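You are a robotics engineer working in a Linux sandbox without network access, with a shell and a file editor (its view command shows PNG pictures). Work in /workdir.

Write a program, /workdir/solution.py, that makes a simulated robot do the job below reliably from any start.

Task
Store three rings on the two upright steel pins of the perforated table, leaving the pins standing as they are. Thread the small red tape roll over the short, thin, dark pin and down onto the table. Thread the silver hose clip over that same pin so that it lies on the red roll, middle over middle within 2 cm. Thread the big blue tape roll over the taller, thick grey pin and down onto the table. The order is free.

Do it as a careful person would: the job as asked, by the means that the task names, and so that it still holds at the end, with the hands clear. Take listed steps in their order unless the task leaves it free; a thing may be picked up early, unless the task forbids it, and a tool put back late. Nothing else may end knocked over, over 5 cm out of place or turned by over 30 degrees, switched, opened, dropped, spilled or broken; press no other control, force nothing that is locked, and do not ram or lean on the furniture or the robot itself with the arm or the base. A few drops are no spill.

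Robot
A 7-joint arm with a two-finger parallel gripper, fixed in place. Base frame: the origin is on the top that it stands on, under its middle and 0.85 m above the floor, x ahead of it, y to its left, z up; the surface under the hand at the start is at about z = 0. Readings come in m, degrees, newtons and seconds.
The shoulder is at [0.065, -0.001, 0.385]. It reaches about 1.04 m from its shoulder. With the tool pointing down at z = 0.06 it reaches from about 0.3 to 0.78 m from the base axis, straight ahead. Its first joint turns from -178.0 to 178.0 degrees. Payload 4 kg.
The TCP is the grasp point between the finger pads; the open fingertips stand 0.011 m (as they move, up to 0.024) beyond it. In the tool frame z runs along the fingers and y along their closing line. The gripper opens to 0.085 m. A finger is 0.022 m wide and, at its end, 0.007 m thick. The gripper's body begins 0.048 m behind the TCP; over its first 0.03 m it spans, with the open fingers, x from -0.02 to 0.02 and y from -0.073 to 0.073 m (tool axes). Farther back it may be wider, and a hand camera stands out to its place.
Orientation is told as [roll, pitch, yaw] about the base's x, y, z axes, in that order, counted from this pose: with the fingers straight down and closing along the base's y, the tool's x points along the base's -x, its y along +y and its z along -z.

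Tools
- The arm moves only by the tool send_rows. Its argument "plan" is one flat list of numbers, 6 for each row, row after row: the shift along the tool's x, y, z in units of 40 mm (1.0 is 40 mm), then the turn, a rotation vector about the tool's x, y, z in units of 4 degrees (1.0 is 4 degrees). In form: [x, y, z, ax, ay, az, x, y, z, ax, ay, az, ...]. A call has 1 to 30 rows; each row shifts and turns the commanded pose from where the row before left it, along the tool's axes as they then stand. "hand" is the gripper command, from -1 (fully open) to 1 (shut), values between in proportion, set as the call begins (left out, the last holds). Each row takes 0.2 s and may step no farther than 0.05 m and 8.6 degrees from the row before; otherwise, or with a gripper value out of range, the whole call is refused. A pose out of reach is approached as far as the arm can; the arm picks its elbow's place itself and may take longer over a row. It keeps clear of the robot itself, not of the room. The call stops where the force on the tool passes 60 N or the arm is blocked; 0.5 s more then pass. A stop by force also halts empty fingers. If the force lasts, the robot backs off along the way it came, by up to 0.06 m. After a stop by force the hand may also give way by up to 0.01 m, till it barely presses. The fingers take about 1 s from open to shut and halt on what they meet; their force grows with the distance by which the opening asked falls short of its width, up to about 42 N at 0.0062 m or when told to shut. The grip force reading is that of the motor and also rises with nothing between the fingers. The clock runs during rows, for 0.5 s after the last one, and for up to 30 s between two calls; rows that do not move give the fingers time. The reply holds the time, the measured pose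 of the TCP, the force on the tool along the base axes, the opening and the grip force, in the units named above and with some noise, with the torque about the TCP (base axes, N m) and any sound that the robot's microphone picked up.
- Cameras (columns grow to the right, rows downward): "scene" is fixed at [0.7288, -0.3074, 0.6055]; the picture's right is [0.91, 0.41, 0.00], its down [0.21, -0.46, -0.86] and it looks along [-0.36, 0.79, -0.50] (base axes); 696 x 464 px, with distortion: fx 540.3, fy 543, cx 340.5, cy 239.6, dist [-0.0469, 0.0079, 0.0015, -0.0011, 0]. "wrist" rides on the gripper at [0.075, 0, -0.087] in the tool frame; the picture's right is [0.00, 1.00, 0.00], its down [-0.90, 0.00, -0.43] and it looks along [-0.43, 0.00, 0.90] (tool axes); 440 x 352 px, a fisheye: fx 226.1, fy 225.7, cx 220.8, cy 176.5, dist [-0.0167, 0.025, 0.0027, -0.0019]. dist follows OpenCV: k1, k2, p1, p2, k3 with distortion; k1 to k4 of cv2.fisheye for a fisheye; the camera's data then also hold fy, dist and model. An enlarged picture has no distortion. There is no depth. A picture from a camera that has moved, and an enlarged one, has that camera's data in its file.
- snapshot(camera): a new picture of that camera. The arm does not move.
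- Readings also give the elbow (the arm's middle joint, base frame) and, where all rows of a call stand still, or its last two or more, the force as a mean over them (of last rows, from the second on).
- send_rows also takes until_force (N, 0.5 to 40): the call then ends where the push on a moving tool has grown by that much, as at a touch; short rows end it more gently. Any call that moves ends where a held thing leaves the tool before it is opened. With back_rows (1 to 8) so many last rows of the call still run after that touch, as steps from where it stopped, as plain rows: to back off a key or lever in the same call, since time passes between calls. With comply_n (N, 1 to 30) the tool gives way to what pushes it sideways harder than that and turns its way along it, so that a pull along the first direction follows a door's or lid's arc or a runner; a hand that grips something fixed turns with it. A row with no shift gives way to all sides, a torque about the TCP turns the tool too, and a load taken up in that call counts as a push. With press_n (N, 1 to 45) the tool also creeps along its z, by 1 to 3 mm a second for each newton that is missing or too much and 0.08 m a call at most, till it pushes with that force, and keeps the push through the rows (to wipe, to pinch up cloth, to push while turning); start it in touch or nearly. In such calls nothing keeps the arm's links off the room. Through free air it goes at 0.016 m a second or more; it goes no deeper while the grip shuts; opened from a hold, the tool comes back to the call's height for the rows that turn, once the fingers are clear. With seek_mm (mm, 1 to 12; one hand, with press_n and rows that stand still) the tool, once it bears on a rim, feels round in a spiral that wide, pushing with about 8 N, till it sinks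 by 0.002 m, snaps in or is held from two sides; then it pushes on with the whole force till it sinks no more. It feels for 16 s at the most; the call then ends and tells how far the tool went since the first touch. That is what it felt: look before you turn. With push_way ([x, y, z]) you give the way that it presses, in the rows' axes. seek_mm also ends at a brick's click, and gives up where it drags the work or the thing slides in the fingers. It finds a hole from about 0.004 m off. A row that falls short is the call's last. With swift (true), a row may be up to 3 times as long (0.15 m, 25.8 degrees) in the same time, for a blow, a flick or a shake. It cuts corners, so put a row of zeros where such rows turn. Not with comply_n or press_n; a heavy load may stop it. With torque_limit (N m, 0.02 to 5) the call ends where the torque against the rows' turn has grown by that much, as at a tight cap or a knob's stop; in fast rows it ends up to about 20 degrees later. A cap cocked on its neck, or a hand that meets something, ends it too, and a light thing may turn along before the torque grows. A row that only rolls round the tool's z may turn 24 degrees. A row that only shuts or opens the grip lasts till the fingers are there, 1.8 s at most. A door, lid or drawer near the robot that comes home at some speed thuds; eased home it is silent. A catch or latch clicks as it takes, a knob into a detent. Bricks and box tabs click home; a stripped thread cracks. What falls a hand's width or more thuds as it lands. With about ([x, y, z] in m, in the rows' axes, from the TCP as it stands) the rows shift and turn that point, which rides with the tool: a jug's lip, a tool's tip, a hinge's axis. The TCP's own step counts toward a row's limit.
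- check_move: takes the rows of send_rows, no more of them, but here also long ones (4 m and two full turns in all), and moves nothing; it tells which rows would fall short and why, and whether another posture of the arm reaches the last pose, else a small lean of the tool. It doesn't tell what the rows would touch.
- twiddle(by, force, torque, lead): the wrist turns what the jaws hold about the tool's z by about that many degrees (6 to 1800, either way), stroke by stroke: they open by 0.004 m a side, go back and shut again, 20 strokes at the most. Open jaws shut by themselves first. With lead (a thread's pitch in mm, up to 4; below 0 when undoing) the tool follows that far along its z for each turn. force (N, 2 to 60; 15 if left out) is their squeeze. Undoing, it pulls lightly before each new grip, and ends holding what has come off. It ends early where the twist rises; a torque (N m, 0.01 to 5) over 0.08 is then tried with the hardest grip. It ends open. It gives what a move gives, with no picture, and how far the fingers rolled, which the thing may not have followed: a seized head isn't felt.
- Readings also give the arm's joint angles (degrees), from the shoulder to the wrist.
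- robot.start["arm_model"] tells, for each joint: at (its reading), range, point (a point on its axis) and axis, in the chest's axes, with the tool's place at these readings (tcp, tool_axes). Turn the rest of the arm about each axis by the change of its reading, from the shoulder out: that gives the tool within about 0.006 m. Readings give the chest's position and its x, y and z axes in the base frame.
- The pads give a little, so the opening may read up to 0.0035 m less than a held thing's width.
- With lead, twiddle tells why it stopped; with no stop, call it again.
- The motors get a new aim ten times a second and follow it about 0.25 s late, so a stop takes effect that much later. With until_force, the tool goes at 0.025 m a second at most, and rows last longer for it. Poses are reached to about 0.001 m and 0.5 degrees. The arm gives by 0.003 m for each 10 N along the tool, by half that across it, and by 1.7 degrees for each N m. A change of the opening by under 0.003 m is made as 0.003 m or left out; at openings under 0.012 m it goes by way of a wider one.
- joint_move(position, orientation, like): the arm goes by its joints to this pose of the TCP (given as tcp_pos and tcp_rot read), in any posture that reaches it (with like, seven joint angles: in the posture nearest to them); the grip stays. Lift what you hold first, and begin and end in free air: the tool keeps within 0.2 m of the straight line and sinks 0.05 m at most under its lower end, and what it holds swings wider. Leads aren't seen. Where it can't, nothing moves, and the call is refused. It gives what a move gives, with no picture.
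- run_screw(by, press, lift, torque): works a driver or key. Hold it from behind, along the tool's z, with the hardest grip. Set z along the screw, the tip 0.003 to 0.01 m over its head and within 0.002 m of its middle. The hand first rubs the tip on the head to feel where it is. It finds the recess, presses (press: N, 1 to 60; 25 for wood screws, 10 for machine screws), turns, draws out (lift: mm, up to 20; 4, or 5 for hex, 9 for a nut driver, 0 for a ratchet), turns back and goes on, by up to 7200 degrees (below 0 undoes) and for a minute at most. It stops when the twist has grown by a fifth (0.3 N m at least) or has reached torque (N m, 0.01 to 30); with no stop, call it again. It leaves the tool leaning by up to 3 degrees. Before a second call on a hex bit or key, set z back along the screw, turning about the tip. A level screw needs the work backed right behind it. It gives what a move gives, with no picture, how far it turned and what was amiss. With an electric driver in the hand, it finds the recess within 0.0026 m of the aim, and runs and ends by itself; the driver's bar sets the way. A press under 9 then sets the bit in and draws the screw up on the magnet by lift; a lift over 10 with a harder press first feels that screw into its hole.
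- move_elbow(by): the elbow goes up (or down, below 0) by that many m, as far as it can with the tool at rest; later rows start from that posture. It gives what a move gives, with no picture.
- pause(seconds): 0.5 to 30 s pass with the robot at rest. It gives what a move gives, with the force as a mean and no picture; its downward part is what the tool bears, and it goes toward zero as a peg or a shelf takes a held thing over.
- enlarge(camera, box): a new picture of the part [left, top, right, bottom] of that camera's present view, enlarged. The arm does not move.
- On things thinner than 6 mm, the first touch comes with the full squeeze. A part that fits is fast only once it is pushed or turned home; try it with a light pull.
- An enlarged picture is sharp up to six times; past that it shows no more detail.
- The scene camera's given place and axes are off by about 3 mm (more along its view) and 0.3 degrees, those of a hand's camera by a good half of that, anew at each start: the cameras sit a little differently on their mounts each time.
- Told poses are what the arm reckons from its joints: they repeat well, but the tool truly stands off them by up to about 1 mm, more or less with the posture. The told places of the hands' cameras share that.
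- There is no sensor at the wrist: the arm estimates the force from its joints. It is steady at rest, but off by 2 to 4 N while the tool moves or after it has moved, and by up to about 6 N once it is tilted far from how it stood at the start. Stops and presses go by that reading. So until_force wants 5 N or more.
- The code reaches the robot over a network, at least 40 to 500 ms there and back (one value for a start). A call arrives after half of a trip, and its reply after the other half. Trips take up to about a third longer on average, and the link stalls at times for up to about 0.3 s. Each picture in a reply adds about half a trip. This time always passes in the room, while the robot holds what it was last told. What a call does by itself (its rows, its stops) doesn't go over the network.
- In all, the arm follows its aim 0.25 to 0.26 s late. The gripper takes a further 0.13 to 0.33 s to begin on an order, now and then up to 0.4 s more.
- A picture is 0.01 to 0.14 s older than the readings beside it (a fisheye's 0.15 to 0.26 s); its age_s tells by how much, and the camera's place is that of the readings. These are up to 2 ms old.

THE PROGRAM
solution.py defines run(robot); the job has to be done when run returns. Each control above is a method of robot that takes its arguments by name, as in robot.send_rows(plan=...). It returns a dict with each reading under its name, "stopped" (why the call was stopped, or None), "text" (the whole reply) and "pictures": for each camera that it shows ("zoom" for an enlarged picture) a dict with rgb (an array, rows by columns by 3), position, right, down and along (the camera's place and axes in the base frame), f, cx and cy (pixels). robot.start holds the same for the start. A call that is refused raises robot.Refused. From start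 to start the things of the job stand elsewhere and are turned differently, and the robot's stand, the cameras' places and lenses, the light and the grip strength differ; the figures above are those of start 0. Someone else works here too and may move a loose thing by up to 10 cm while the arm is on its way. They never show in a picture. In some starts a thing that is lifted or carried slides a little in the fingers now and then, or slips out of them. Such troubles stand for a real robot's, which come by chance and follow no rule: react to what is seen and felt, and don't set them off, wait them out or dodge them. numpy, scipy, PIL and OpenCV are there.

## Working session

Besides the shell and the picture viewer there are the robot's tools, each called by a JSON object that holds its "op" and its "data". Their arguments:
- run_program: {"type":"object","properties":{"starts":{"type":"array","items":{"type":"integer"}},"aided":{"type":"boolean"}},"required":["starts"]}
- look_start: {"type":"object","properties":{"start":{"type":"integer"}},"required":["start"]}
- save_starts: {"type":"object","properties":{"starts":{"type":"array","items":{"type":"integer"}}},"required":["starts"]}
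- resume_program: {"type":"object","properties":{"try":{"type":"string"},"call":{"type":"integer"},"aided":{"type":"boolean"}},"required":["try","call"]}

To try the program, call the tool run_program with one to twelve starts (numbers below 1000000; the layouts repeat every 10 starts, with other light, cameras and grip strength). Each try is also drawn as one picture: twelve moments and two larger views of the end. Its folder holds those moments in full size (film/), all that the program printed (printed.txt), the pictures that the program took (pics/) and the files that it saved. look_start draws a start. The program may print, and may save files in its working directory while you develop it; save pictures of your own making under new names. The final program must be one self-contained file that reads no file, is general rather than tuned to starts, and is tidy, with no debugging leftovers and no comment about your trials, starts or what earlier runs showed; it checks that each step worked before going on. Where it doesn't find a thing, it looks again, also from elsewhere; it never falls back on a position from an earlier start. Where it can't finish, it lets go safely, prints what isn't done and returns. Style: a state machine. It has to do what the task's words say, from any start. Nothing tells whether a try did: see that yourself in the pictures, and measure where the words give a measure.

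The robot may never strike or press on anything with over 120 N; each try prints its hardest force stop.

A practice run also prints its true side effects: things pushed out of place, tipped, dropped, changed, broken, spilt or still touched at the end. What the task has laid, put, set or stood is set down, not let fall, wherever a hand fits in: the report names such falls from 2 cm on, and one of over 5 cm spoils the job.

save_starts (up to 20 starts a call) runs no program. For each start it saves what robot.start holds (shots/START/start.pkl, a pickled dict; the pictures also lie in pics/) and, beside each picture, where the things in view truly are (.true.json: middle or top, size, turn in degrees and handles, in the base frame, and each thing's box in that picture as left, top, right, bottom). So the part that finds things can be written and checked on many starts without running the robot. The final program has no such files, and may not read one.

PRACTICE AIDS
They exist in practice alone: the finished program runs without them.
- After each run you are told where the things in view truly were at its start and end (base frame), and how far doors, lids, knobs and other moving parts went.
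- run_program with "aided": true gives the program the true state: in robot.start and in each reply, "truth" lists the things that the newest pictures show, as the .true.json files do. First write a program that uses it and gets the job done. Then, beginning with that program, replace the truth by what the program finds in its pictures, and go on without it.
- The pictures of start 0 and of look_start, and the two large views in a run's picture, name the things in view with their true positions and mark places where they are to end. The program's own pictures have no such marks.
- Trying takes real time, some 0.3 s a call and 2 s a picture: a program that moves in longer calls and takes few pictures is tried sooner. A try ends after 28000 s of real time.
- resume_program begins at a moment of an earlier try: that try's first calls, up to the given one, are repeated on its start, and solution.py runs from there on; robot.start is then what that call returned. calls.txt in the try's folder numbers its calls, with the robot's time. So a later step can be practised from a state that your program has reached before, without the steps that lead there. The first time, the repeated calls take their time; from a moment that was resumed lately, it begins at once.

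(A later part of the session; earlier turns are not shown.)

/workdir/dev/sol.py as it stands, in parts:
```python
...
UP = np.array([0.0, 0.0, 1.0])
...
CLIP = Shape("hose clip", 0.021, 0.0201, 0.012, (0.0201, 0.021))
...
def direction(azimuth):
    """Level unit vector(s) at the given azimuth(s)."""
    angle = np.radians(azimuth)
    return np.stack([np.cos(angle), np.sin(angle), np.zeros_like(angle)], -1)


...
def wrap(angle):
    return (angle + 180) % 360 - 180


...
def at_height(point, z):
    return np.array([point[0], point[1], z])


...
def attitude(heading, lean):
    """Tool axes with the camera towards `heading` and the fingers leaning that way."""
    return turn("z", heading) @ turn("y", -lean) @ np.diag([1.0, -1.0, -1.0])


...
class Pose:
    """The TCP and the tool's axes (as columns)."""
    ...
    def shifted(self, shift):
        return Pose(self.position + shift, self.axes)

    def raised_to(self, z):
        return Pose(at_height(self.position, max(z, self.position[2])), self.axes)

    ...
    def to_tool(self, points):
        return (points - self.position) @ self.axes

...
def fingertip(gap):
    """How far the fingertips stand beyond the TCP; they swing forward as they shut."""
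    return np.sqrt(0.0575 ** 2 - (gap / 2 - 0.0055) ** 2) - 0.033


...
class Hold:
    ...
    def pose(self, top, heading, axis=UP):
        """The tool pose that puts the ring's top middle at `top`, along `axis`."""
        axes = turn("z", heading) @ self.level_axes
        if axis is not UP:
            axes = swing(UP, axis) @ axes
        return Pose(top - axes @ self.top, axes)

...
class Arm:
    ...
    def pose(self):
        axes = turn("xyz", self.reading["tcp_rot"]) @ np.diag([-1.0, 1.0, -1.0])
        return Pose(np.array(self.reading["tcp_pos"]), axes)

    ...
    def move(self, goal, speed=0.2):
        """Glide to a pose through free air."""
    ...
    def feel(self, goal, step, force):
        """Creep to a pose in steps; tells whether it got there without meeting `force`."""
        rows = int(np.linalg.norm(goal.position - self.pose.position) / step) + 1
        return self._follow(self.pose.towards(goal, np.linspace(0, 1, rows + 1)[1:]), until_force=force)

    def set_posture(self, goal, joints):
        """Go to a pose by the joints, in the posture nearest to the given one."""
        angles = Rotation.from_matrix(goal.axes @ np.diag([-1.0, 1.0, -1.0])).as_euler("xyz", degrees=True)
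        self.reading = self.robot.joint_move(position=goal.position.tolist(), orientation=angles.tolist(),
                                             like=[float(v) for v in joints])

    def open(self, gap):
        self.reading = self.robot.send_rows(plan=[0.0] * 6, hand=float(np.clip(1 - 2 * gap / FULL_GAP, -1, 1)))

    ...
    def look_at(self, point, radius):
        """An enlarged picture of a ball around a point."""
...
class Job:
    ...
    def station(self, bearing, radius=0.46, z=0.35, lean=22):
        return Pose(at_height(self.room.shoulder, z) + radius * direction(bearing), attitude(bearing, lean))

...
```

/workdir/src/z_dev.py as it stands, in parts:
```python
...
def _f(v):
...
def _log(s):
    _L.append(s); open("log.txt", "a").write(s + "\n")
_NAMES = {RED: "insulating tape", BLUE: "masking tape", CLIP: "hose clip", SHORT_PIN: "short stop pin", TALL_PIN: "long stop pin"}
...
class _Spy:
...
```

```bash
cd /workdir; cat src/e_arm.py src/f_job.py src/z_dev.py
```

```text
# -------------------------------------------------------------------------------- the arm

class Stuck(Exception):
    """The arm did not get where it was sent."""


class Arm:
    """Straight moves, the gripper and the wrist camera."""
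    ROW_TIME = 0.2
    MAX_ROWS = 30

    def __init__(self, robot):
        self.robot = robot
        self.reading = robot.start
        self.mount_error = np.zeros(3)
        self._first_picture = robot.start["pictures"]["wrist"]
        view = View(self._first_picture, self.pose.axes)
        self.camera_place = self.pose.to_tool(view.position)
        self.camera_axes = self.pose.axes.T @ view.axes

    @property
    def pose(self):
        axes = turn("xyz", self.reading["tcp_rot"]) @ np.diag([-1.0, 1.0, -1.0])
        return Pose(np.array(self.reading["tcp_pos"]), axes)

    @property
    def gap(self):
        return self.reading["finger_gap"]

    @property
    def holds_something(self):
        return self.reading["gripper_force"] > 5 and self.gap > 0.008

    def _follow(self, poses, **options):
        """Send the poses as rows; tells whether the last one was reached without a stop."""
        for first in range(0, len(poses), self.MAX_ROWS):
            part = poses[first:first + self.MAX_ROWS]
            plan = []
            for a, b in zip([self.pose, *part], part):
                plan += [*a.to_tool(b.position) / 0.04,
                         *Rotation.from_matrix(a.axes.T @ b.axes).as_rotvec(degrees=True) / 4]
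            self.reading = self.robot.send_rows(plan=[float(v) for v in plan], **options)
            miss = Rotation.from_matrix(self.pose.axes.T @ part[-1].axes).magnitude()
            if (self.reading["stopped"] or miss > np.radians(2.2)
                    or np.linalg.norm(self.pose.position - part[-1].position) > 0.007):
                return False
        return True

    def move(self, goal, speed=0.2):
        """Glide to a pose through free air."""
        start = self.pose
        marks = start.towards(goal, np.linspace(0, 1, 7))
        angle = sum(Rotation.from_matrix(a.axes.T @ b.axes).magnitude() for a, b in zip(marks, marks[1:]))
        rows = max(np.linalg.norm(goal.position - start.position) / (speed * self.ROW_TIME),
                   np.degrees(angle) / 6)
        if rows < 0.01:
            return
        s = np.linspace(0, 1, int(1.5 * rows) + 3)[1:]
        if not self._follow(start.towards(goal, s * s * (3 - 2 * s)) + [goal]):
            raise Stuck(self.reading["stopped"] or "a pose is out of reach")

    def feel(self, goal, step, force):
        """Creep to a pose in steps; tells whether it got there without meeting `force`."""
        rows = int(np.linalg.norm(goal.position - self.pose.position) / step) + 1
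        return self._follow(self.pose.towards(goal, np.linspace(0, 1, rows + 1)[1:]), until_force=force)

    def set_posture(self, goal, joints):
        """Go to a pose by the joints, in the posture nearest to the given one."""
        angles = Rotation.from_matrix(goal.axes @ np.diag([-1.0, 1.0, -1.0])).as_euler("xyz", degrees=True)
        self.reading = self.robot.joint_move(position=goal.position.tolist(), orientation=angles.tolist(),
                                             like=[float(v) for v in joints])

    def open(self, gap):
        self.reading = self.robot.send_rows(plan=[0.0] * 6, hand=float(np.clip(1 - 2 * gap / FULL_GAP, -1, 1)))

    def shut(self):
        self.open(0.0)

    def look(self):
        picture = self.robot.snapshot(camera="wrist")["pictures"]["wrist"]
        return View(picture, self.pose.axes, self.mount_error)

    def look_at(self, point, radius):
        """An enlarged picture of a ball around a point."""
        pose = self.pose
        right, down, along = (pose.axes @ self.camera_axes).T
        whole = View({**self._first_picture, "position": pose.to_base(self.camera_place),
                      "right": right, "down": down, "along": along}, pose.axes, self.mount_error)
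        pixels = whole.project(point + radius * np.array([right, -right, down, -down]))
        middle = np.clip((pixels.min(0) + pixels.max(0)) / 2, 30, whole.size - 30)
        half = np.maximum(np.ptp(pixels, axis=0) / 2, 30)
        box = [*np.maximum(middle - half, 0), *np.minimum(middle + half, whole.size)]
        picture = self.robot.enlarge(camera="wrist", box=[int(v) for v in box])["pictures"]["zoom"]
        return View(picture, pose.axes, self.mount_error)


# ---------------------------------------------------------------------- the state machine

class State(Enum):
    SURVEY = auto()
    FIND_PINS = auto()
    CHOOSE = auto()
    LOCATE = auto()
    PICK = auto()
    CARRY = auto()
    THREAD = auto()
    RELEASE = auto()
    CHECK = auto()
    PUT_DOWN = auto()
    RECOVER = auto()
    REVIEW = auto()
    FINISH = auto()
    DONE = auto()


SWEEPS = ((8, 22, 36, 50, 64), (71, 57, 43, 29, 15), (1, -13, -27, -41), (78, 92))
MAP_LOW, MAP_HIGH = np.array([-0.1, -0.6]), np.array([1.0, 1.0])
SURE = 0.6            # least outline score of a sighting that is believed
MAX_ATTEMPTS = 7      # for each ring
CARRY_HEIGHT = 0.035  # of a ring's foot over the table
HOVER_GAP = 0.012     # of a ring's foot over its pin


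class Job:
    def __init__(self, robot):
        self.robot = robot
        self.arm = Arm(robot)
        self.room = Room(robot.start["arm_model"], robot.start["chest position"])
        self.sweeps_done = 0
        self.wide_views, self.search_views = [], []
        self.stored = set()
        self.attempts = dict.fromkeys(PIN_OF, 0)
        self.ring = self.hold = None

    def run(self):
        state = State.SURVEY
        while state is not State.DONE:
            state = getattr(self, state.name.lower())()

    # ---- moving and looking

    def station(self, bearing, radius=0.46, z=0.35, lean=22):
        return Pose(at_height(self.room.shoulder, z) + radius * direction(bearing), attitude(bearing, lean))

    def travel(self, goal):
        """Go to a pose around or over all that is known to stand in the way."""
        spheres, ignore, speed = hand_spheres(self.arm.gap), (), 0.2
        if self.hold:
            spheres, ignore, speed = np.vstack([spheres, self.hold.spheres]), (self.ring,), 0.12
        route = plan_route(self.room, self.arm.pose, goal, spheres, ignore)
        if route is None:
            raise Stuck("no clear way")
        for pose in route:
            self.arm.move(pose, speed)

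    def viewpoint(self, target, twist=0, styles=((0, -20), (20, 20), (30, 20), (40, 20)), distance=0.21):
        """A clear pose from which the camera sees the target a little from the side.

        `styles` lists (lean of the tool, slant of the line of sight) to choose from.
        """
        options = []
        hand = hand_spheres(FULL_GAP)
        for (lean, slant), change, farther in product(styles, (0, 25, -25, 50, -50), (0, 0.05, 0.12, 0.2)):
            heading = self.room.bearing(target) + np.clip(twist + change, -90, 90)
            camera = target - (distance + farther) * attitude(heading, slant)[:, 2]
            axes = attitude(heading, lean)
            pose = Pose(camera - axes @ self.arm.camera_place, axes)
            if self.room.robot_clearance(pose, hand) > 0.015:
                cost = self.room.cost(pose, hand, floor=0.05) + abs(change) / 15 + 30 * farther
                options.append((cost, pose))
        cost, pose = min(options, key=lambda option: option[0], default=(np.inf, None))
        return pose if np.isfinite(cost) else None

    def taken(self, shape):
        """Spots that other things fill, where a search for this shape would be misled."""
        return [(seen.top, 0.6 * other.radius if shape in PIN_OF else other.radius)
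                for other, seen in self.room.things.items()
                if other is not shape and not shape.tint]

    def measure(self, shape, guess, slack=0.02):
        """Look for a shape close to a guess from where the arm is; returns (view, sighting)."""
        view = self.arm.look_at(guess.top, shape.radius + slack + 0.008)
        found = candidates(shape, [view], guess.top - shape.radius - slack - 0.01,
                           guess.top + shape.radius + slack + 0.01, [], 1, guess.top[2] - shape.height, 0.0006)
        start = found[0] if found else guess
        seen = fit(shape, view, start, 0.002, 0.006, 6) if shape.bore else fit(shape, view, start, 0.002, 0, 0)
        if shape is CLIP:
            seen = replace(seen, housing=housing_direction(view, seen))
        return view, seen

    def inspect(self, shape, guess, twist=0, **options):
        pose = self.viewpoint(guess.top, twist, **options)
        if pose is None:
            return None, replace(guess, score=0.0)
        self.travel(pose)
        return self.measure(shape, guess)

    def measure_hold(self):
        guess = self.hold.sighting(self.arm.pose)
        view = self.arm.look_at(guess.top, self.ring.radius + 0.014)
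        seen = fit(self.ring, view, guess, 0.004, 0.005, 8)
        pose = self.arm.pose
        self.hold = Hold(self.ring, pose.to_tool(seen.top), seen.axis @ pose.axes, self.arm.gap + PAD_GIVE / 2)
        return view, seen

    # ---- states

    def survey(self):
        bearings = SWEEPS[self.sweeps_done]
        self.arm.move(self.arm.pose.raised_to(0.40))
        self.arm.set_posture(self.station(bearings[0], z=0.40), [bearings[0], 8, 0, 105, 0, 45, 0])
        for bearing in bearings:
            self.arm.move(self.station(bearing))
            self.wide_views.append(self.arm.look())
            self.search_views.append(self.arm.look_at(at_height(self.room.shoulder, 0) + 0.66 * direction(bearing), 0.25))
            if bearing != bearings[-1]:
                self.arm.move(self.station((bearing + bearings[bearings.index(bearing) + 1]) / 2, 0.33, 0.42, 0))
                self.wide_views.append(self.arm.look())
        self.sweeps_done += 1
        return State.FIND_PINS

    def find_pins(self):
        room = self.room
        for shape in (RED, BLUE, *PINS, CLIP):
            found = candidates(shape, self.search_views, MAP_LOW, MAP_HIGH, self.taken(shape), 3)
            room.things[shape] = found[0]
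        looks = []
        for pin in PINS:
            for twist, styles in ((60, ((0, -20),)), (-60, ((0, -20),)), (0, ((20, 20),))):
                view, seen = self.inspect(pin, room.things[pin], twist, styles=styles)
                looks.append((pin, view, seen))
        self.arm.mount_error, places, misfit = mount_error(looks)
        for pin in PINS:
            room.things[pin] = Sighting(places[pin], UP, 1.0)
        return State.CHOOSE

    def choose(self):
        todo = [ring for ring in PIN_OF if ring not in self.stored]
        if not todo:
            return State.FINISH
        self.ring = todo[0]
        return State.LOCATE

    def locate(self):
        self.arm.open(FULL_GAP)
        view, seen = self.inspect(self.ring, self.room.things[self.ring])
        if seen.score < SURE:
            return State.FINISH
        self.room.things[self.ring] = seen
        return State.PICK

    def pick(self):
        ring, arm = self.ring, self.arm
        seen = self.room.things[ring]
        self.room.things[ring] = seen = replace(seen, top=at_height(seen.top, ring.height), axis=UP)
        hold, pose = plan_grip(self.room, ring)
        arm.open(APPROACH_GAP[ring])
        self.travel(pose.shifted(UP * 0.045))
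        self.measure(ring, seen, 0.01)
        arm.feel(pose, 0.005, 8)
        arm.shut()
        self.hold = hold
        arm.move(arm.pose.shifted(UP * CARRY_HEIGHT), 0.06)
        self.measure_hold()
        return State.CARRY

    def carry(self):
        pin = PIN_OF[self.ring]
        pin_top = self.room.things[pin].top
        cost, self.heading = plan_threading(self.room, self.hold)
        hover = at_height(seat_top(self.hold, pin_top, self.heading, 0.6), pin.height + HOVER_GAP + self.ring.height)
        self.travel(self.hold.pose(hover, self.heading))
        return State.THREAD

    def thread(self):
        ring, arm = self.ring, self.arm
        pin = PIN_OF[ring]
        pin_top = self.room.things[pin].top
        view, seen = self.measure_hold()
        fit(pin, view, self.room.things[pin], 0.002, 0, 0)
        entry = seat_top(self.hold, pin_top, self.heading, 0.6)
        seat = seat_top(self.hold, pin_top, self.heading)
        arm.move(self.hold.pose(at_height(entry, pin.height + 0.008 + ring.height), self.heading), 0.05)
        arm.feel(self.hold.pose(at_height(entry, pin.height - 0.006 + ring.height), self.heading), 0.003, 7)
        if ring is BLUE:
            arm.feel(self.hold.pose(at_height(seat, pin.height - 0.02 + ring.height), self.heading), 0.004, 7)
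        arm.feel(self.hold.pose(seat + UP * 0.004, self.heading), 0.004, 7)
        self.measure_hold()
        arm.feel(self.hold.pose(seat - UP * 0.005, self.heading), 0.001, 6)
        return State.RELEASE

    def release(self):
        arm = self.arm
        self.room.things[self.ring] = self.hold.sighting(arm.pose)
        arm.open(arm.gap + PAD_GIVE + RELEASE_SLACK[self.ring])
        self.hold = None
        arm.feel(arm.pose.shifted(UP * (PIN_OF[self.ring].height + 0.02)), 0.005, 10)
        arm.open(FULL_GAP)
        return State.CHECK

    def check(self):
        view, seen = self.inspect(self.ring, self.room.things[self.ring])
        fit(PIN_OF[self.ring], view, self.room.things[PIN_OF[self.ring]], 0.002, 0, 0)
        self.stored.add(self.ring)
        return State.CHOOSE

    def finish(self):
        self.arm.move(self.arm.pose.raised_to(0.25))
        return State.DONE


def run(robot):
    Job(robot).run()


# ======== development logging (not part of the final program)
import pickle as _pk, time as _tm, traceback as _tb
_L = []; _D = []; _T = {}
def _f(v):
    if isinstance(v, Sighting): return f"[{_f(v.top)} tilt{v.tilt:.0f} s{v.score:.2f}" + (f" h{azimuth_of(v.housing):.0f}]" if v.housing is not None else "]")
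    if isinstance(v, Pose): return f"<{_f(v.position)} h{v.heading:.0f} l{np.degrees(np.arccos(min(1,-v.axes[2,2]))):.0f}>"
    if isinstance(v, Hold): return f"Hold({_f(v.top)} ax{np.round(v.axis,2).tolist()} gap{v.gap*1000:.1f})"
    if isinstance(v, Shape): return v.name
    if isinstance(v, View): return "view"
    if isinstance(v, np.ndarray): return "(" + ",".join(f"{x*1000:.1f}" for x in v.ravel()[:6]) + ")"
    if isinstance(v, (tuple, list)): return "(" + " ".join(_f(x) for x in v[:6]) + ")"
    if isinstance(v, dict): return "{" + " ".join(_f(k) + ":" + _f(x) for k, x in v.items()) + "}"
    if isinstance(v, (float, np.floating)): return f"{v:.4g}"
    return str(v)[:40]
def _log(s):
    _L.append(s); open("log.txt", "a").write(s + "\n")
_NAMES = {RED: "insulating tape", BLUE: "masking tape", CLIP: "hose clip", SHORT_PIN: "short stop pin", TALL_PIN: "long stop pin"}
def _truth(shape):
    t = _T.get(_NAMES[shape])
    if not t: return ""
    c = np.array(t["centre"], float); c[2] += t["size"][2] / 2
    if shape is CLIP: c -= 0.0037 * direction(t["yaw"] - 90.0)
    return f" TRUE {_f(c)} tilt{t['tilt']} yaw{t['yaw']}"
class _Spy:
    def __init__(s, r): s._r = r; s.start = r.start; s.Refused = r.Refused; s.n = 0
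    def __getattr__(s, name):
        def call(**kw):
            r = getattr(s._r, name)(**kw); s.n += 1
            _T.update({t["name"]: t for t in r.get("truth", [])})
            if "tcp_pos" in r:
                o = {k: (round(v, 2) if isinstance(v, float) else v) for k, v in kw.items() if k in ("hand", "until_force")}
                _log(f"    #{s.n} t{r['t']} {name[:4]} n{len(kw.get('plan', []))//6} {o or ''} {_f(np.array(r['tcp_pos']))} {r['tcp_rot']} F{r['contact_force']} gap{r['finger_gap']*1000:.1f}/{r['gripper_force']} q{[round(q) for q in r['joint angles']]} {r['stopped'] or ''} {r.get('sound', '')}")
            else: _log(f"    #{s.n} {name} {kw.get('box', '')}")
            return r
        return call
def _wrap(name, keep=False):
    fn = globals()[name]
    def w(*a, **k):
        t = _tm.process_time(); r = fn(*a, **k)
        sh = a[0] if isinstance(a[0], Shape) else None
        _log(f"  {name} {sh.name if sh else ''} -> {_f(r)}{_truth(sh) if sh and name == 'fit' else ''} {_tm.process_time()-t:.1f}s")
        if keep: _D.append((name, [dict(vars(x)) if isinstance(x, (View, Sighting)) else x.name if isinstance(x, Shape) else x for x in a], dict(vars(r)), dict(_T), _L[-1], _S[0]))
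        return r
    globals()[name] = w
_S = [""]
_wrap("fit", True)
for _n in ("candidates", "mount_error", "plan_grip"): _wrap(_n)
def _state(name):
    fn = getattr(Job, name)
    def w(s):
        _S[0] = name
        _log(f"== {name.upper()} {s.ring.name if s.ring else ''} t{s.arm.reading['t']} {_f(s.hold) if s.hold else ''}")
        return fn(s)
    setattr(Job, name, w)
for _s in State:
    if hasattr(Job, _s.name.lower()): _state(_s.name.lower())
def run(robot):
    job = Job(_Spy(robot))
    try: job.run()
    finally:
        _pk.dump(dict(fits=_D, wide=[vars(v) for v in job.wide_views], search=[vars(v) for v in job.search_views], truth=_T), open("dev.pkl", "wb"))
```

```bash
cd /workdir; cat runs/004_start0/log.txt | cut -c1-260 | tail -60; ls runs/004_start0 runs/004_start0/pics; cat dev/mont.py dev/data.py dev/p1.py dev/p3.py | head -120
```

```text
== PICK red tape roll t90.3 
  plan_grip  -> (Hold((-0.0,0.0,2.5) ax[0.0, 0.0, -1.0] gap62.0) <(540.3,239.7,21.5) h27 l0>) 0.1s
    #50 t92.3 send n1 {'hand': -0.88} (535.7,238.4,129.6) [0.0, 0.0, -153.0] F[1.2, -0.2, -0.5] gap80.3/0.0 q[11, 52, -26, 87, 28, 48, -21]  
    #51 t94.0 send n5  (539.9,239.3,65.9) [0.0, 0.1, -153.5] F[0.4, -0.5, -1.8] gap80.3/0.0 q[13, 58, -23, 87, 30, 41, -23]  
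    #52 t95.2 send n3  (541.0,239.7,66.2) [0.0, 0.1, -153.5] F[0.4, -0.1, -2.1] gap80.3/0.1 q[13, 58, -23, 87, 30, 41, -23]  
    #53 enlarge [151, 122, 290, 261]
  candidates red tape roll -> ([(539.1,239.1,19.0) tilt0 s0.65]) 0.1s
  fit red tape roll -> [(540.4,239.9,20.5) tilt0 s0.93] TRUE (542.0,240.0,19.5) tilt0 yaw-17.0 0.3s
    #54 t98.3 send n9 {'until_force': 8} (539.4,239.8,21.4) [0.0, 0.0, -153.5] F[1.2, -2.5, -0.9] gap80.3/0.2 q[15, 63, -20, 86, 31, 37, -24]  
    #55 t100.4 send n1 {'hand': 1.0} (540.2,239.4,21.7) [0.0, -0.4, -153.5] F[1.5, -2.0, 0.0] gap59.9/41.3 q[14, 63, -21, 86, 31, 38, -24]  
    #56 t102.4 send n7  (539.7,239.4,57.0) [0.0, -0.4, -153.5] F[0.9, -0.4, -2.2] gap59.9/41.2 q[13, 59, -23, 86, 31, 41, -24]  
    #57 enlarge [137, 147, 304, 308]
  fit red tape roll -> [(539.8,240.0,55.2) tilt1 s0.87] TRUE (542.0,240.0,54.5) tilt0 yaw-18.0 0.3s
== CARRY red tape roll t102.4 Hold((0.4,-0.5,1.8) ax[0.0, 0.0, -1.0] gap61.7)
    #58 t106.2 send n13  (498.5,398.6,72.3) [0.1, 0.5, -137.8] F[1.2, -0.5, -0.2] gap59.9/40.4 q[29, 63, -26, 73, 31, 50, -21]  
    #59 t107.4 send n3  (499.4,397.6,73.5) [0.1, 0.5, -137.8] F[1.3, 0.4, -0.7] gap59.9/40.9 q[29, 63, -26, 74, 31, 50, -20]  
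== THREAD red tape roll t107.4 Hold((0.4,-0.5,1.8) ax[0.0, 0.0, -1.0] gap61.7)
    #60 enlarge [135, 146, 304, 309]
  fit red tape roll -> [(499.1,398.3,72.0) tilt0 s0.89] TRUE (501.0,399.0,70.5) tilt1 yaw-2.0 0.4s
  fit short pin -> [(497.7,399.4,40.0) tilt0 s0.31] TRUE (500.0,400.0,40.0) tilt0 yaw90.0 0.2s
    #61 t109.4 send n3  (497.9,398.1,68.0) [0.0, 0.0, -137.8] F[1.5, 0.2, -0.1] gap59.9/41.4 q[29, 64, -27, 73, 32, 51, -21]  
    #62 t111.0 send n5 {'until_force': 7} (498.9,398.2,54.5) [0.1, 0.3, -137.8] F[0.7, 0.1, -0.9] gap59.9/40.6 q[29, 65, -27, 73, 33, 49, -22]  
    #63 t113.3 send n8 {'until_force': 7} (498.8,398.1,24.7) [0.1, 0.5, -137.8] F[-0.1, -0.4, -0.5] gap59.9/41.1 q[30, 68, -25, 73, 33, 46, -22]  
    #64 enlarge [135, 147, 304, 309]
  fit red tape roll -> [(498.9,399.0,24.0) tilt1 s0.64] TRUE (501.0,400.0,22.5) tilt1 yaw-2.0 0.4s
    #65 t116.1 send n11 {'until_force': 6} (498.9,398.2,22.1) [0.0, 0.2, -137.2] F[0.8, -2.2, 0.7] gap59.9/40.5 q[30, 68, -25, 72, 33, 46, -21] stopped in row 8: the force on the tool changed by as much as was asked; the commanded pose now lies on the row's li
== RELEASE red tape roll t116.1 Hold((0.7,-0.6,0.7) ax[0.02, 0.01, -1.0] gap61.7)
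    #66 t117.5 send n1 {'hand': -0.73} (498.7,398.1,22.1) [0.2, 0.7, -137.2] F[0.8, -2.0, -0.4] gap74.0/0.1 q[30, 68, -25, 73, 34, 46, -22]  
    #67 t120.7 send n13 {'until_force': 10} (498.9,398.6,82.2) [0.2, 0.7, -137.2] F[0.4, -1.3, -0.4] gap74.0/0.1 q[29, 62, -27, 74, 31, 51, -20]  
    #68 t122.0 send n1 {'hand': -1.0} (499.0,398.7,82.2) [0.2, 0.7, -137.2] F[0.4, -1.3, -0.4] gap85.1/0.0 q[29, 62, -27, 74, 31, 51, -20]  
== CHECK red tape roll t122.0 
    #69 t123.5 send n4  (496.1,396.5,131.3) [-0.1, 0.1, -138.1] F[0.7, 0.2, 0.6] gap84.7/0.0 q[28, 58, -28, 73, 29, 56, -19]  
    #70 t124.8 send n3  (496.6,396.8,132.3) [0.0, 0.1, -137.7] F[0.5, -0.6, -0.2] gap85.1/0.0 q[28, 58, -28, 73, 29, 56, -19]  
    #71 enlarge [159, 95, 282, 218]
  candidates red tape roll -> ([(498.6,398.1,21.4) tilt0 s0.63]) 0.1s
  fit red tape roll -> [(499.0,398.6,20.9) tilt1 s0.85] TRUE (500.0,399.0,19.5) tilt0 yaw-2.0 0.4s
  fit short pin -> [(498.0,399.1,40.0) tilt0 s0.91] TRUE (500.0,400.0,40.0) tilt0 yaw90.0 0.2s
== CHOOSE red tape roll t124.8 
== LOCATE hose clip t124.8 
    #72 t126.5 send n1 {'hand': -1.0} (496.5,396.8,132.3) [0.0, 0.1, -137.6] F[0.5, -0.3, -0.4] gap85.1/0.1 q[28, 58, -28, 73, 29, 56, -19]  
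    #73 t128.8 send n8  (532.6,482.5,101.3) [0.3, 19.8, -134.1] F[2.3, 0.9, 1.3] gap85.1/0.0 q[34, 59, -22, 79, 39, 29, -29]  
    #74 t130.1 send n3  (532.1,482.8,101.8) [-0.2, 20.0, -134.3] F[1.1, 0.0, -0.4] gap85.1/0.1 q[34, 59, -22, 79, 39, 29, -28]  
    #75 enlarge [168, 33, 275, 128]
  candidates hose clip -> ([(613.1,564.3,12.0) tilt0 s0.65]) 0.0s
  fit hose clip -> [(615.0,566.9,5.3) tilt23 s0.95] TRUE (616.1,568.3,12.0) tilt0 yaw-178.0 0.4s
== PICK hose clip t130.1 
  plan_grip  -> (Hold((0.1,0.0,16.5) ax[0.42, 0.0, -0.91] gap42.0) <(614.5,559.8,26.9) h86 l25>) 0.3s
    #76 t132.2 send n1 {'hand': -0.51} (532.1,482.8,101.7) [-0.2, 20.0, -134.8] F[0.7, -0.5, 0.6] gap64.0/0.1 q[34, 59, -22, 79, 39, 29, -29]  
    #77 t135.5 send n13  (614.2,560.2,72.2) [0.0, 24.9, -94.2] F[1.9, -0.8, 0.4] gap64.0/0.2 q[26, 83, -51, 37, 38, 52, 38]  
    #78 t136.7 send n3  (614.5,560.0,72.5) [0.1, 24.9, -94.2] F[1.9, -0.9, 0.4] gap64.0/0.1 q[26, 83, -51, 37, 38, 52, 37]  
    #79 enlarge [170, 156, 271, 255]
  candidates hose clip -> ([(613.6,566.1,12.0) tilt0 s0.57]) 0.0s
  fit hose clip -> [(614.2,567.1,10.7) tilt15 s0.86] TRUE (616.1,568.3,12.0) tilt0 yaw-178.0 0.3s
    #80 t139.9 send n10 {'until_force': 8} (614.1,559.8,26.8) [0.0, 24.9, -94.7] F[3.2, -0.1, 1.3] gap64.0/0.1 q[27, 87, -50, 36, 38, 49, 38]  
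    #81 t142.0 send n1 {'hand': 1.0} (615.2,560.0,29.8) [0.2, 25.5, -94.7] F[2.9, 0.0, 3.5] gap39.6/39.2 q[26, 87, -50, 37, 38, 48, 38]  
    #82 t144.1 send n7  (614.8,559.7,62.1) [0.0, 25.4, -94.7] F[3.0, 0.1, -0.2] gap39.6/39.7 q[26, 84, -50, 38, 37, 50, 37]  
    #83 enlarge [160, 156, 281, 275]
  fit hose clip -> [(615.6,568.1,44.4) tilt5 s0.76] TRUE (617.3,570.3,45.0) tilt5 yaw-175.0 0.2s
== CARRY hose clip t144.1 Hold((0.0,0.1,19.6) ax[0.47, 0.08, -0.88] gap41.4)
    #84 t145.8 send n26  (610.8,552.8,62.9) [-0.1, 25.3, -98.2] F[1.1, 0.4, 0.1] gap15.5/1.0 q[25, 82, -49, 44, 40, 47, 30] stopped in row 4: the held thing left the tool; the commanded pose is now the measured one 
runs/004_start0:
calls.txt
dev.pkl
film
film.png
log.txt
pics
printed.txt
solution.py

runs/004_start0/pics:
000_scene.json
000_scene.png
000_wrist.json
000_wrist.png
005_wrist.json
005_wrist.png
006_zoom.json
006_zoom.png
008_wrist.json
008_wrist.png
011_wrist.json
011_wrist.png
012_zoom.json
012_zoom.png
014_wrist.json
014_wrist.png
017_wrist.json
017_wrist.png
018_zoom.json
018_zoom.png
020_wrist.json
020_wrist.png
023_wrist.json
023_wrist.png
024_zoom.json
024_zoom.png
026_wrist.json
026_wrist.png
029_wrist.json
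029_wrist.png
030_zoom.json
030_zoom.png
034_zoom.json
034_zoom.png
039_zoom.json
039_zoom.png
043_zoom.json
043_zoom.png
047_zoom.json
047_zoom.png
052_zoom.json
052_zoom.png
056_zoom.json
056_zoom.png
061_zoom.json
061_zoom.png
066_zoom.json
066_zoom.png
071_zoom.json
071_zoom.png
075_zoom.json
075_zoom.png
080_zoom.json
080_zoom.png
088_zoom.json
088_zoom.png
093_zoom.json
093_zoom.png
098_zoom.json
098_zoom.png
103_zoom.json
103_zoom.png
import sys, cv2, numpy as np
def mont(ims,cols=3,w=None):
    if w: ims=[cv2.resize(i,(w,int(i.shape[0]*w/i.shape[1])),interpolation=cv2.INTER_AREA if w<i.shape[1] else cv2.INTER_CUBIC) for i in ims]
    ims=[cv2.cvtColor(i,cv2.COLOR_GRAY2BGR) if i.ndim==2 else i for i in ims]
    H=max(i.shape[0] for i in ims); W=max(i.shape[1] for i in ims)
    out=np.zeros((H*((len(ims)+cols-1)//cols),W*cols,3),np.uint8)
    for k,i in enumerate(ims):
        r,c=divmod(k,cols); out[r*H:r*H+i.shape[0],c*W:c*W+i.shape[1]]=i
    return out
if __name__=='__main__':
    cv2.imwrite(sys.argv[1],mont([cv2.imread(f) for f in sys.argv[4:]],int(sys.argv[2]),int(sys.argv[3])))
import pickle
def load(n,run='003'):
    S=pickle.load(open(f'/workdir/runs/{run}_start{n}/shots.pkl','rb'))
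    T=S[-1][1]; D={}
    for t,r in S[1:-1]: D[t]=list(r['pictures'].values())[0]
    D['start']=S[0][1]['pictures']['scene']
    return D,T
OK=[0,1,2,3,4,5,7,8,9]
import sys,time; sys.path.insert(0,'dev')
from data import *; from cam import *; from mont import *
SH={'insulating tape':[(.0175,.019),(.0205,.019),(.031,.019)],'masking tape':[(.038,.025),(.041,.025),(.0555,.025)],
'hose clip':[(.0204,.012),(.0204,.001)],'short stop pin':[(.0122,.04)],'long stop pin':[(.0197,.075)]}
def field(img,blur,eps):
    g=np.sqrt(img.astype(np.float32)+4); g/=np.median(g)
    g=cv2.GaussianBlur(g,(0,0),.7)
    gx=cv2.Scharr(g,-1,1,0)/32; gy=cv2.Scharr(g,-1,0,1)/32
    J=np.dstack([(gx*gx-gy*gy).mean(2),(2*gx*gy).mean(2),(gx*gx+gy*gy).mean(2)])
    J=cv2.GaussianBlur(J,(0,0),blur)
    return J[...,:2]/(J[...,2:]+eps**2)
def rimmap(c,rims,X,Y,res,blur,eps):
    tot=0; H,W=c['rgb'].shape[:2]
    for z in {z for r,z in rims}:
        uv=project(c,np.dstack([X,Y,0*X+z])).astype(np.float32)
        im=cv2.remap(c['rgb'],uv,None,cv2.INTER_CUBIC,borderMode=cv2.BORDER_REPLICATE)
        ok=(uv>=0).all(2)&(uv<[W-1,H-1]).all(2)
        F=field(im,blur,eps)*ok[...,None]
        for r,zz in rims:
            if zz!=z: continue
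            n=int(r/res)+2; a,b=np.meshgrid(*[np.arange(-n,n+1)]*2)
            w=np.maximum(0,1-abs(np.hypot(a,b)-r/res)); w/=w.sum(); t=2*np.arctan2(b,a)
            tot=tot+cv2.filter2D(F[...,0],-1,w*np.cos(t))+cv2.filter2D(F[...,1],-1,w*np.sin(t))
    return tot/len(rims),ok
def truth(T,name):
    t=T[name]; c=np.array(t['centre'][:2])
    if name=='hose clip':
        a=np.radians(t['yaw']-90); c=c-.0037*np.array([np.cos(a),np.sin(a)])
    return c
if __name__=='__main__':
  res=.0015; X,Y=np.meshgrid(np.arange(.1,.95,res),np.arange(-.25,.85,res))
  eps=float(sys.argv[1]); blur=float(sys.argv[2]); dil=int(sys.argv[3])
  for name in SH:
    out=[]
    for n in OK:
        D,T=load(n); S=0;N=0
        for a in (8,22,36,50,64):
            m,ok=rimmap(D[f'zoom{a}'],SH[name],X,Y,res,blur,eps)
            S=S+cv2.dilate(m,cv2.getStructuringElement(cv2.MORPH_ELLIPSE,(dil,dil)))*ok; N=N+ok
        S=S/(N+.7); c=truth(T,name); near=np.hypot(X-c[0],Y-c[1])<.012
        k=np.argmax(np.where(near,-1,S))
        out.append(f"{S[near].max():.2f}/{S.flat[k]:.2f}({X.flat[k]:.2f},{Y.flat[k]:.2f})")
    print(name[:9],*out)
import sys,time; sys.path.insert(0,'dev')
from data import *; from p1 import truth
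exec(open('src/a_head.py').read()+open('src/b_vision.py').read())
NM={'insulating tape':RED,'masking tape':BLUE,'hose clip':CLIP,'short stop pin':SHORT_PIN,'long stop pin':TALL_PIN}
np.set_printoptions(precision=1,suppress=True)
for name,sh in NM.items():
    out=[]; t0=time.time()
    for n in OK:
        D,T=load(n); v=View(D['close '+name],np.eye(3)); c=np.r_[truth(T,name),sh.height]
        cand=candidates(sh,[v],c-.05,c+.05,[],1,step=.0005)[0]
        s=fit(sh,v,cand,.002,.006,8) if sh.bore else fit(sh,v,cand,.002,0,0)
        h=''
        if sh is CLIP: h=' h%.0f'%wrap(azimuth_of(housing_direction(v,s))-T[name]['yaw']+90)
        out.append(f"{(s.top-c)*1000} t{s.tilt:.0f} {cand.score:.2f} {s.score:.2f}{h}|")
    print(name,'%.1fs'%((time.time()-t0)/9),*out)
```

View /workdir/start0/pics/000_scene.png

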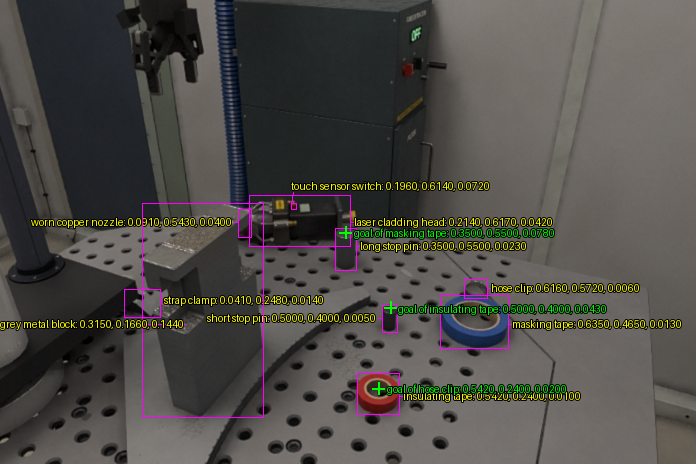

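```bash
cd /workdir; python3 dev/mont.py /tmp/m.png 3 440 runs/004_start0/pics/{071,080,088,093,098,103}_zoom.png; tail -15 runs/004_start0/calls.txt; cat runs/004_start0/printed.txt | tail -5; ls runs/004_start0/film
```

```text
70 124.8 s send_rows
71 124.9 s enlarge
72 126.5 s send_rows
73 128.8 s send_rows
74 130.1 s send_rows
75 130.2 s enlarge
76 132.2 s send_rows
77 135.5 s send_rows
78 136.7 s send_rows
79 136.8 s enlarge
80 139.9 s send_rows
81 142.0 s send_rows
82 144.1 s send_rows
83 144.2 s enlarge
84 145.8 s send_rows
    self.arm.move(pose, speed)
    ~~~~~~~~~~~~~^^^^^^^^^^^^^
  File "solution.py", line 646, in move
    raise Stuck(self.reading["stopped"] or "a pose is out of reach")
<run_path>.Stuck: stopped in row 4: the held thing left the tool; the commanded pose is now the measured one
00_0s.png
01_13s.png
02_23s.png
03_48s.png
04_63s.png
05_77s.png
06_84s.png
07_95s.png
08_106s.png
09_121s.png
10_137s.png
11_146s.png
```

View /tmp/m.png

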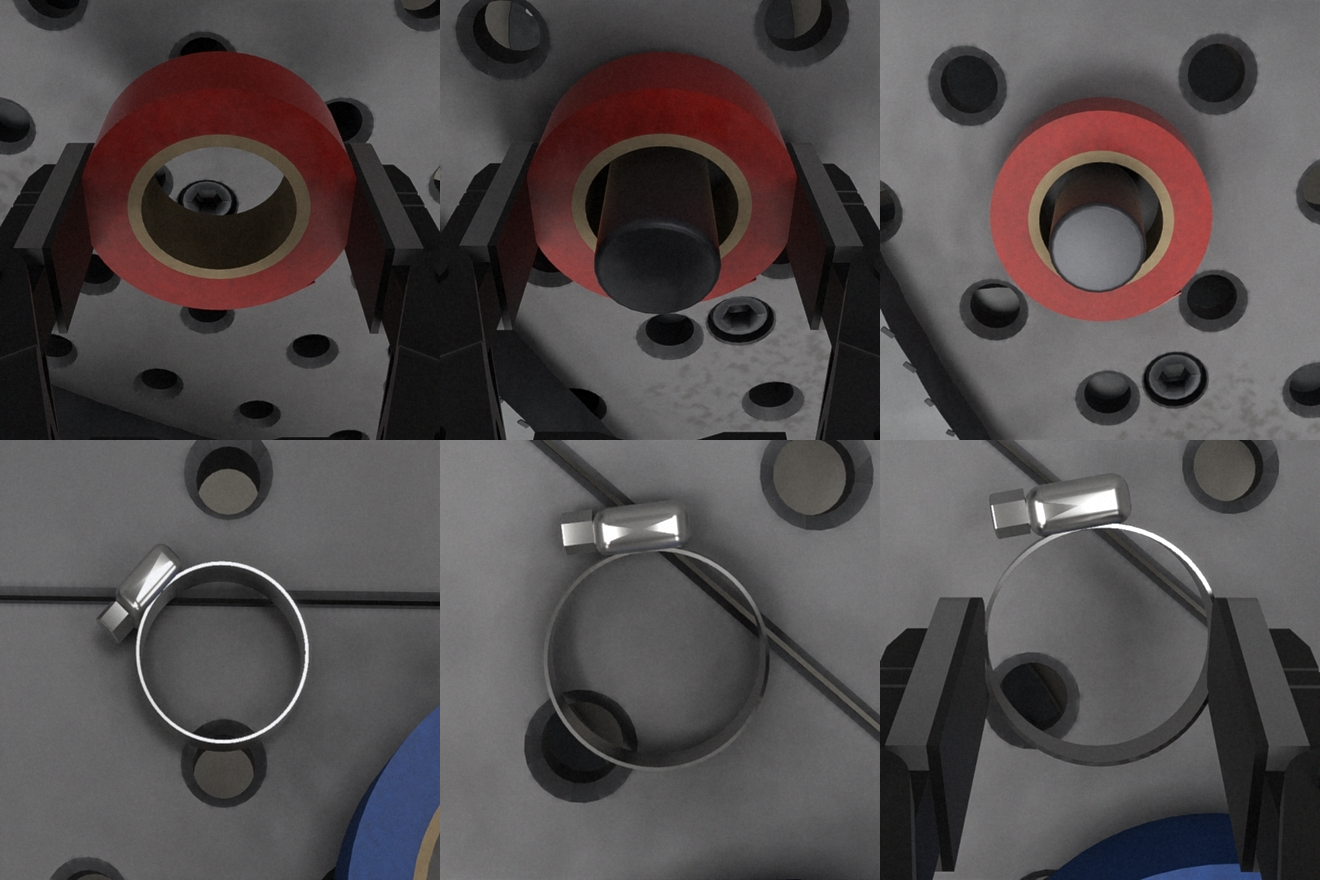

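```bash
cd /workdir; cat > dev/x1.py <<'EOF'

def run(robot):
    job = Job(_Spy(robot)); arm = job.arm
    arm.move(arm.pose.raised_to(0.40))
    arm.set_posture(job.station(40, z=0.40), [40, 8, 0, 105, 0, 45, 0])
    spot = np.array([0.575, 0.325, 0.0])
    for lean, gap in ((0, .085), (0, .042), (0, .02), (25, .042), (40, .02)):
        arm.move(Pose(spot + UP * 0.08, attitude(0, lean)))
        arm.open(gap)
        z = fingertip(gap) * np.cos(np.radians(lean)) + 0.011 * np.sin(np.radians(lean))
        arm.move(Pose(spot + UP * (z + 0.007), attitude(0, lean)), 0.06)
        _log(f"lean {lean} gap {gap} model z {z*1000:.1f}")
        for k in range(7):
            arm.reading = arm.robot.send_rows(plan=[*(-UP * 0.0015 @ arm.pose.axes / 0.04), 0, 0, 0] + [0.0] * 12)
EOF
cat dev/sol.py src/z_dev.py dev/x1.py > solution.py
```

```text
(no output)
```

{"op": "run_program", "data": {"starts": [0], "aided": true}}

```text
start 0: the program ran to its end; ended at 80 s after 52 calls; force stops 0; side effects: none; picture: runs/005_start0/film.png
truly, at the start (base frame, m): insulating tape middle [0.542, 0.24, 0.01], turned -17.0 degrees; short stop pin middle [0.5, 0.4, 0.005], turned 90.0 degrees; hose clip middle [0.616, 0.572, 0.006], turned -178.0 degrees; masking tape middle [0.635, 0.465, 0.013], turned -79.0 degrees; long stop pin middle [0.35, 0.55, 0.023], turned 90.0 degrees; worn copper nozzle middle [0.091, 0.543, 0.04], turned -59.0 degrees; flange nut middle [0.05, 0.25, 0.052], turned 90.0 degrees; touch sensor switch middle [0.196, 0.614, 0.072], slid to 0.0 (shut 0.0, open 0.012); strap clamp middle [0.041, 0.248, 0.014], turned 102.0 degrees; laser cladding head middle [0.214, 0.617, 0.042], turned -59.0 degrees; grey metal block middle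 [0.315, 0.166, 0.144], turned 90.0 degrees
truly, at the end (base frame, m): insulating tape middle [0.542, 0.24, 0.01], turned -17.0 degrees; short stop pin middle [0.5, 0.4, 0.005], turned 90.0 degrees; hose clip middle [0.616, 0.572, 0.006], turned -178.0 degrees; masking tape middle [0.635, 0.465, 0.013], turned -79.0 degrees; steel base plate middle [0.284, 0.169, 0.01], turned 90.0 degrees; grey metal block middle [0.315, 0.166, 0.144], turned 90.0 degrees; fibre dust cap middle [0.309, 0.676, 0.04], turned -59.0 degrees
truly, parts that move: touch sensor switch slides from 0 (shut) to 12 (open) mm: 0 at the start, 0 to 0 on the way, 0 at the end
```

```bash
cd /workdir; grep -E "lean|n3" runs/005_start0/log.txt | sed -e 's/q\[.*//' | cut -c1-120
```

```text
lean 0 gap 0.085 model z 11.0
    #6 t15.3 send n3  (574.7,325.0,17.5) [0.0, -0.1, 179.9] F[1.5, -1.3, 0.6] gap85.1/0.1 
    #7 t16.6 send n3  (575.0,325.2,15.3) [0.0, -0.1, 179.9] F[1.3, -1.2, 1.1] gap85.1/0.1 
    #8 t17.8 send n3  (574.9,325.2,14.3) [0.0, -0.1, 179.9] F[1.2, -1.7, 0.8] gap85.1/0.1 
    #9 t19.0 send n3  (574.9,325.3,12.0) [0.0, -0.1, 179.9] F[0.6, -1.6, 1.4] gap85.1/0.0 
    #10 t20.3 send n3  (575.2,325.3,11.2) [0.0, -0.1, 179.9] F[0.5, -2.6, 0.6] gap85.1/0.1 
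    #11 t21.5 send n3  (575.1,325.4,10.3) [0.1, -0.1, 179.9] F[0.1, -2.7, 3.2] gap85.1/0.6 
    #12 t22.7 send n3  (575.1,325.4,10.3) [0.1, -0.1, 179.9] F[-0.6, -3.2, 5.1] gap85.1/0.2 
lean 0 gap 0.042 model z 22.4
    #16 t29.7 send n3  (574.8,325.0,27.9) [0.0, 0.0, 179.9] F[1.7, -1.6, -0.3] gap42.5/0.0 
    #17 t30.9 send n3  (574.7,325.2,26.2) [0.0, 0.0, 179.9] F[1.3, -1.5, -0.9] gap42.5/0.1 
    #18 t32.1 send n3  (574.8,325.2,24.0) [0.0, -0.1, 179.9] F[1.3, -0.6, 0.2] gap42.5/0.1 
    #19 t33.4 send n3  (574.8,325.3,23.2) [0.0, 0.0, 179.9] F[1.3, -0.2, 0.3] gap42.5/0.2 
    #20 t34.6 send n3  (574.7,325.1,22.1) [0.0, 0.0, 179.9] F[1.3, -0.7, 0.2] gap42.5/0.1 
    #21 t35.8 send n3  (574.9,325.4,21.7) [0.0, -0.1, 179.9] F[0.7, -0.9, 4.0] gap42.5/0.5 
    #22 t37.1 send n3  (574.9,325.4,21.7) [0.0, -0.1, 179.9] F[-0.5, -1.6, 6.1] gap42.5/0.2 
lean 0 gap 0.02 model z 24.3
    #26 t43.6 send n3  (575.5,325.3,29.5) [0.0, 0.0, 179.9] F[1.5, -0.7, -0.1] gap20.4/0.0 
    #27 t44.8 send n3  (575.7,325.2,28.6) [0.0, 0.0, 179.9] F[1.5, -1.1, 0.0] gap20.4/0.1 
    #28 t46.0 send n3  (575.5,325.2,26.3) [0.0, -0.1, 179.9] F[2.2, -1.0, -0.4] gap20.4/0.1 
    #29 t47.3 send n3  (575.7,325.2,25.3) [0.0, 0.0, 179.9] F[1.3, -1.7, 0.4] gap20.4/0.1 
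    #30 t48.5 send n3  (575.5,325.3,24.2) [0.0, 0.0, 179.9] F[1.7, -2.4, 0.1] gap20.4/0.1 
    #31 t49.8 send n3  (575.7,325.4,23.7) [0.0, -0.1, 179.9] F[0.4, -2.6, 3.1] gap20.4/0.6 
    #32 t51.0 send n3  (575.7,325.5,23.7) [0.0, -0.1, 179.9] F[-0.9, -3.4, 5.9] gap20.4/0.6 
lean 25 gap 0.042 model z 24.9
    #36 t58.3 send n3  (575.4,325.0,29.8) [0.2, 25.1, -179.9] F[2.6, -0.2, 1.1] gap42.5/0.1 
    #37 t59.5 send n3  (575.5,324.9,28.5) [0.2, 25.1, -179.9] F[2.6, -0.4, 0.9] gap42.5/0.0 
    #38 t60.8 send n3  (575.6,324.8,26.3) [0.2, 25.1, -179.9] F[2.4, -0.4, 1.1] gap42.5/0.0 
    #39 t62.0 send n3  (575.4,325.0,25.3) [0.2, 25.1, -179.9] F[3.6, -0.3, 1.3] gap42.5/0.1 
    #40 t63.2 send n3  (575.6,324.9,24.3) [0.2, 25.1, -179.9] F[3.0, -0.4, 1.4] gap42.5/0.1 
    #41 t64.5 send n3  (575.7,325.0,24.3) [0.1, 25.1, -179.9] F[2.2, -1.0, 4.5] gap42.5/0.1 
    #42 t65.7 send n3  (575.7,325.1,24.2) [0.1, 25.1, -179.9] F[1.5, -1.7, 6.4] gap42.5/0.8 
lean 40 gap 0.02 model z 25.7
    #46 t72.3 send n3  (574.9,324.8,31.3) [-0.1, 40.0, 179.7] F[1.2, 0.3, 1.7] gap20.4/0.1 
    #47 t73.5 send n3  (575.1,324.8,29.0) [-0.1, 40.0, 179.7] F[1.2, 0.4, 1.9] gap20.4/0.0 
    #48 t74.7 send n3  (574.9,324.8,28.2) [-0.1, 40.0, 179.7] F[1.5, 0.7, 1.5] gap20.4/0.0 
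    #49 t76.0 send n3  (574.8,324.6,25.8) [-0.1, 40.0, 179.7] F[1.9, -0.2, 1.5] gap20.4/0.1 
    #50 t77.2 send n3  (575.1,324.9,25.3) [-0.1, 40.0, 179.7] F[1.7, 0.0, 2.2] gap20.4/0.0 
    #51 t78.4 send n3  (575.1,325.0,25.2) [0.0, 40.1, 179.7] F[0.8, -0.8, 5.8] gap20.4/0.4 
    #52 t79.6 send n3  (575.1,325.1,25.2) [0.0, 40.1, 179.7] F[0.1, -1.1, 7.9] gap20.4/1.1 
```

```bash
cd /workdir; cat > dev/x2.py <<'EOF'

def tr(job, shape):
    job.arm.robot.snapshot(camera="scene")
    t = _T[_NAMES[shape]]
    c = np.array(t["centre"], float)
    if shape is CLIP: c -= 0.0037 * direction(t["yaw"] - 90.0)
    _log(f"   TRUE mid {_f(c)} tilt {t['tilt']} yaw {t['yaw']} in tool {_f(job.arm.pose.to_tool(c))}")
    return c, t["yaw"]

def run(robot):
    job = Job(_Spy(robot)); arm = job.arm
    arm.move(arm.pose.raised_to(0.40))
    arm.set_posture(job.station(40, z=0.40), [40, 8, 0, 105, 0, 45, 0])
    for lean, ahead, tip, squeeze in ((25, .0076, .002, 0), (25, .004, .001, 0), (25, .004, .001, 0.039), (25, .0076, .002, 0.039), (30, .003, .001, 0)):
        _log(f"lean {lean} ahead {ahead} tip {tip} squeeze {squeeze}")
        c, yaw = tr(job, CLIP)
        heading = wrap(yaw - 90)
        axes = attitude(heading, lean)
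        corner = at_height(c, tip) - ahead * direction(heading)
        pose = Pose(corner - axes @ (-0.011, 0, fingertip(.042)), axes)
        arm.open(0.064)
        arm.move(pose.shifted(UP * 0.06)); arm.feel(pose, 0.005, 8)
        arm.open(squeeze)
        z = arm.pose
        try:
            arm.move(arm.pose.shifted(UP * 0.04), 0.06); tr(job, CLIP); arm.look_at(c + UP * 0.04, 0.035)
            for s in (-1, 1):
                arm.move(arm.pose.shifted(s * np.array([0.08, 0.08, 0])), 0.12); tr(job, CLIP)
            arm.feel(z, 0.004, 7)
        except Stuck as e: _log("STUCK")
        arm.open(0.064)
        arm.move(arm.pose.shifted(UP * 0.06))
EOF
cat dev/sol.py src/z_dev.py dev/x2.py > solution.py
```

```text
(no output)
```

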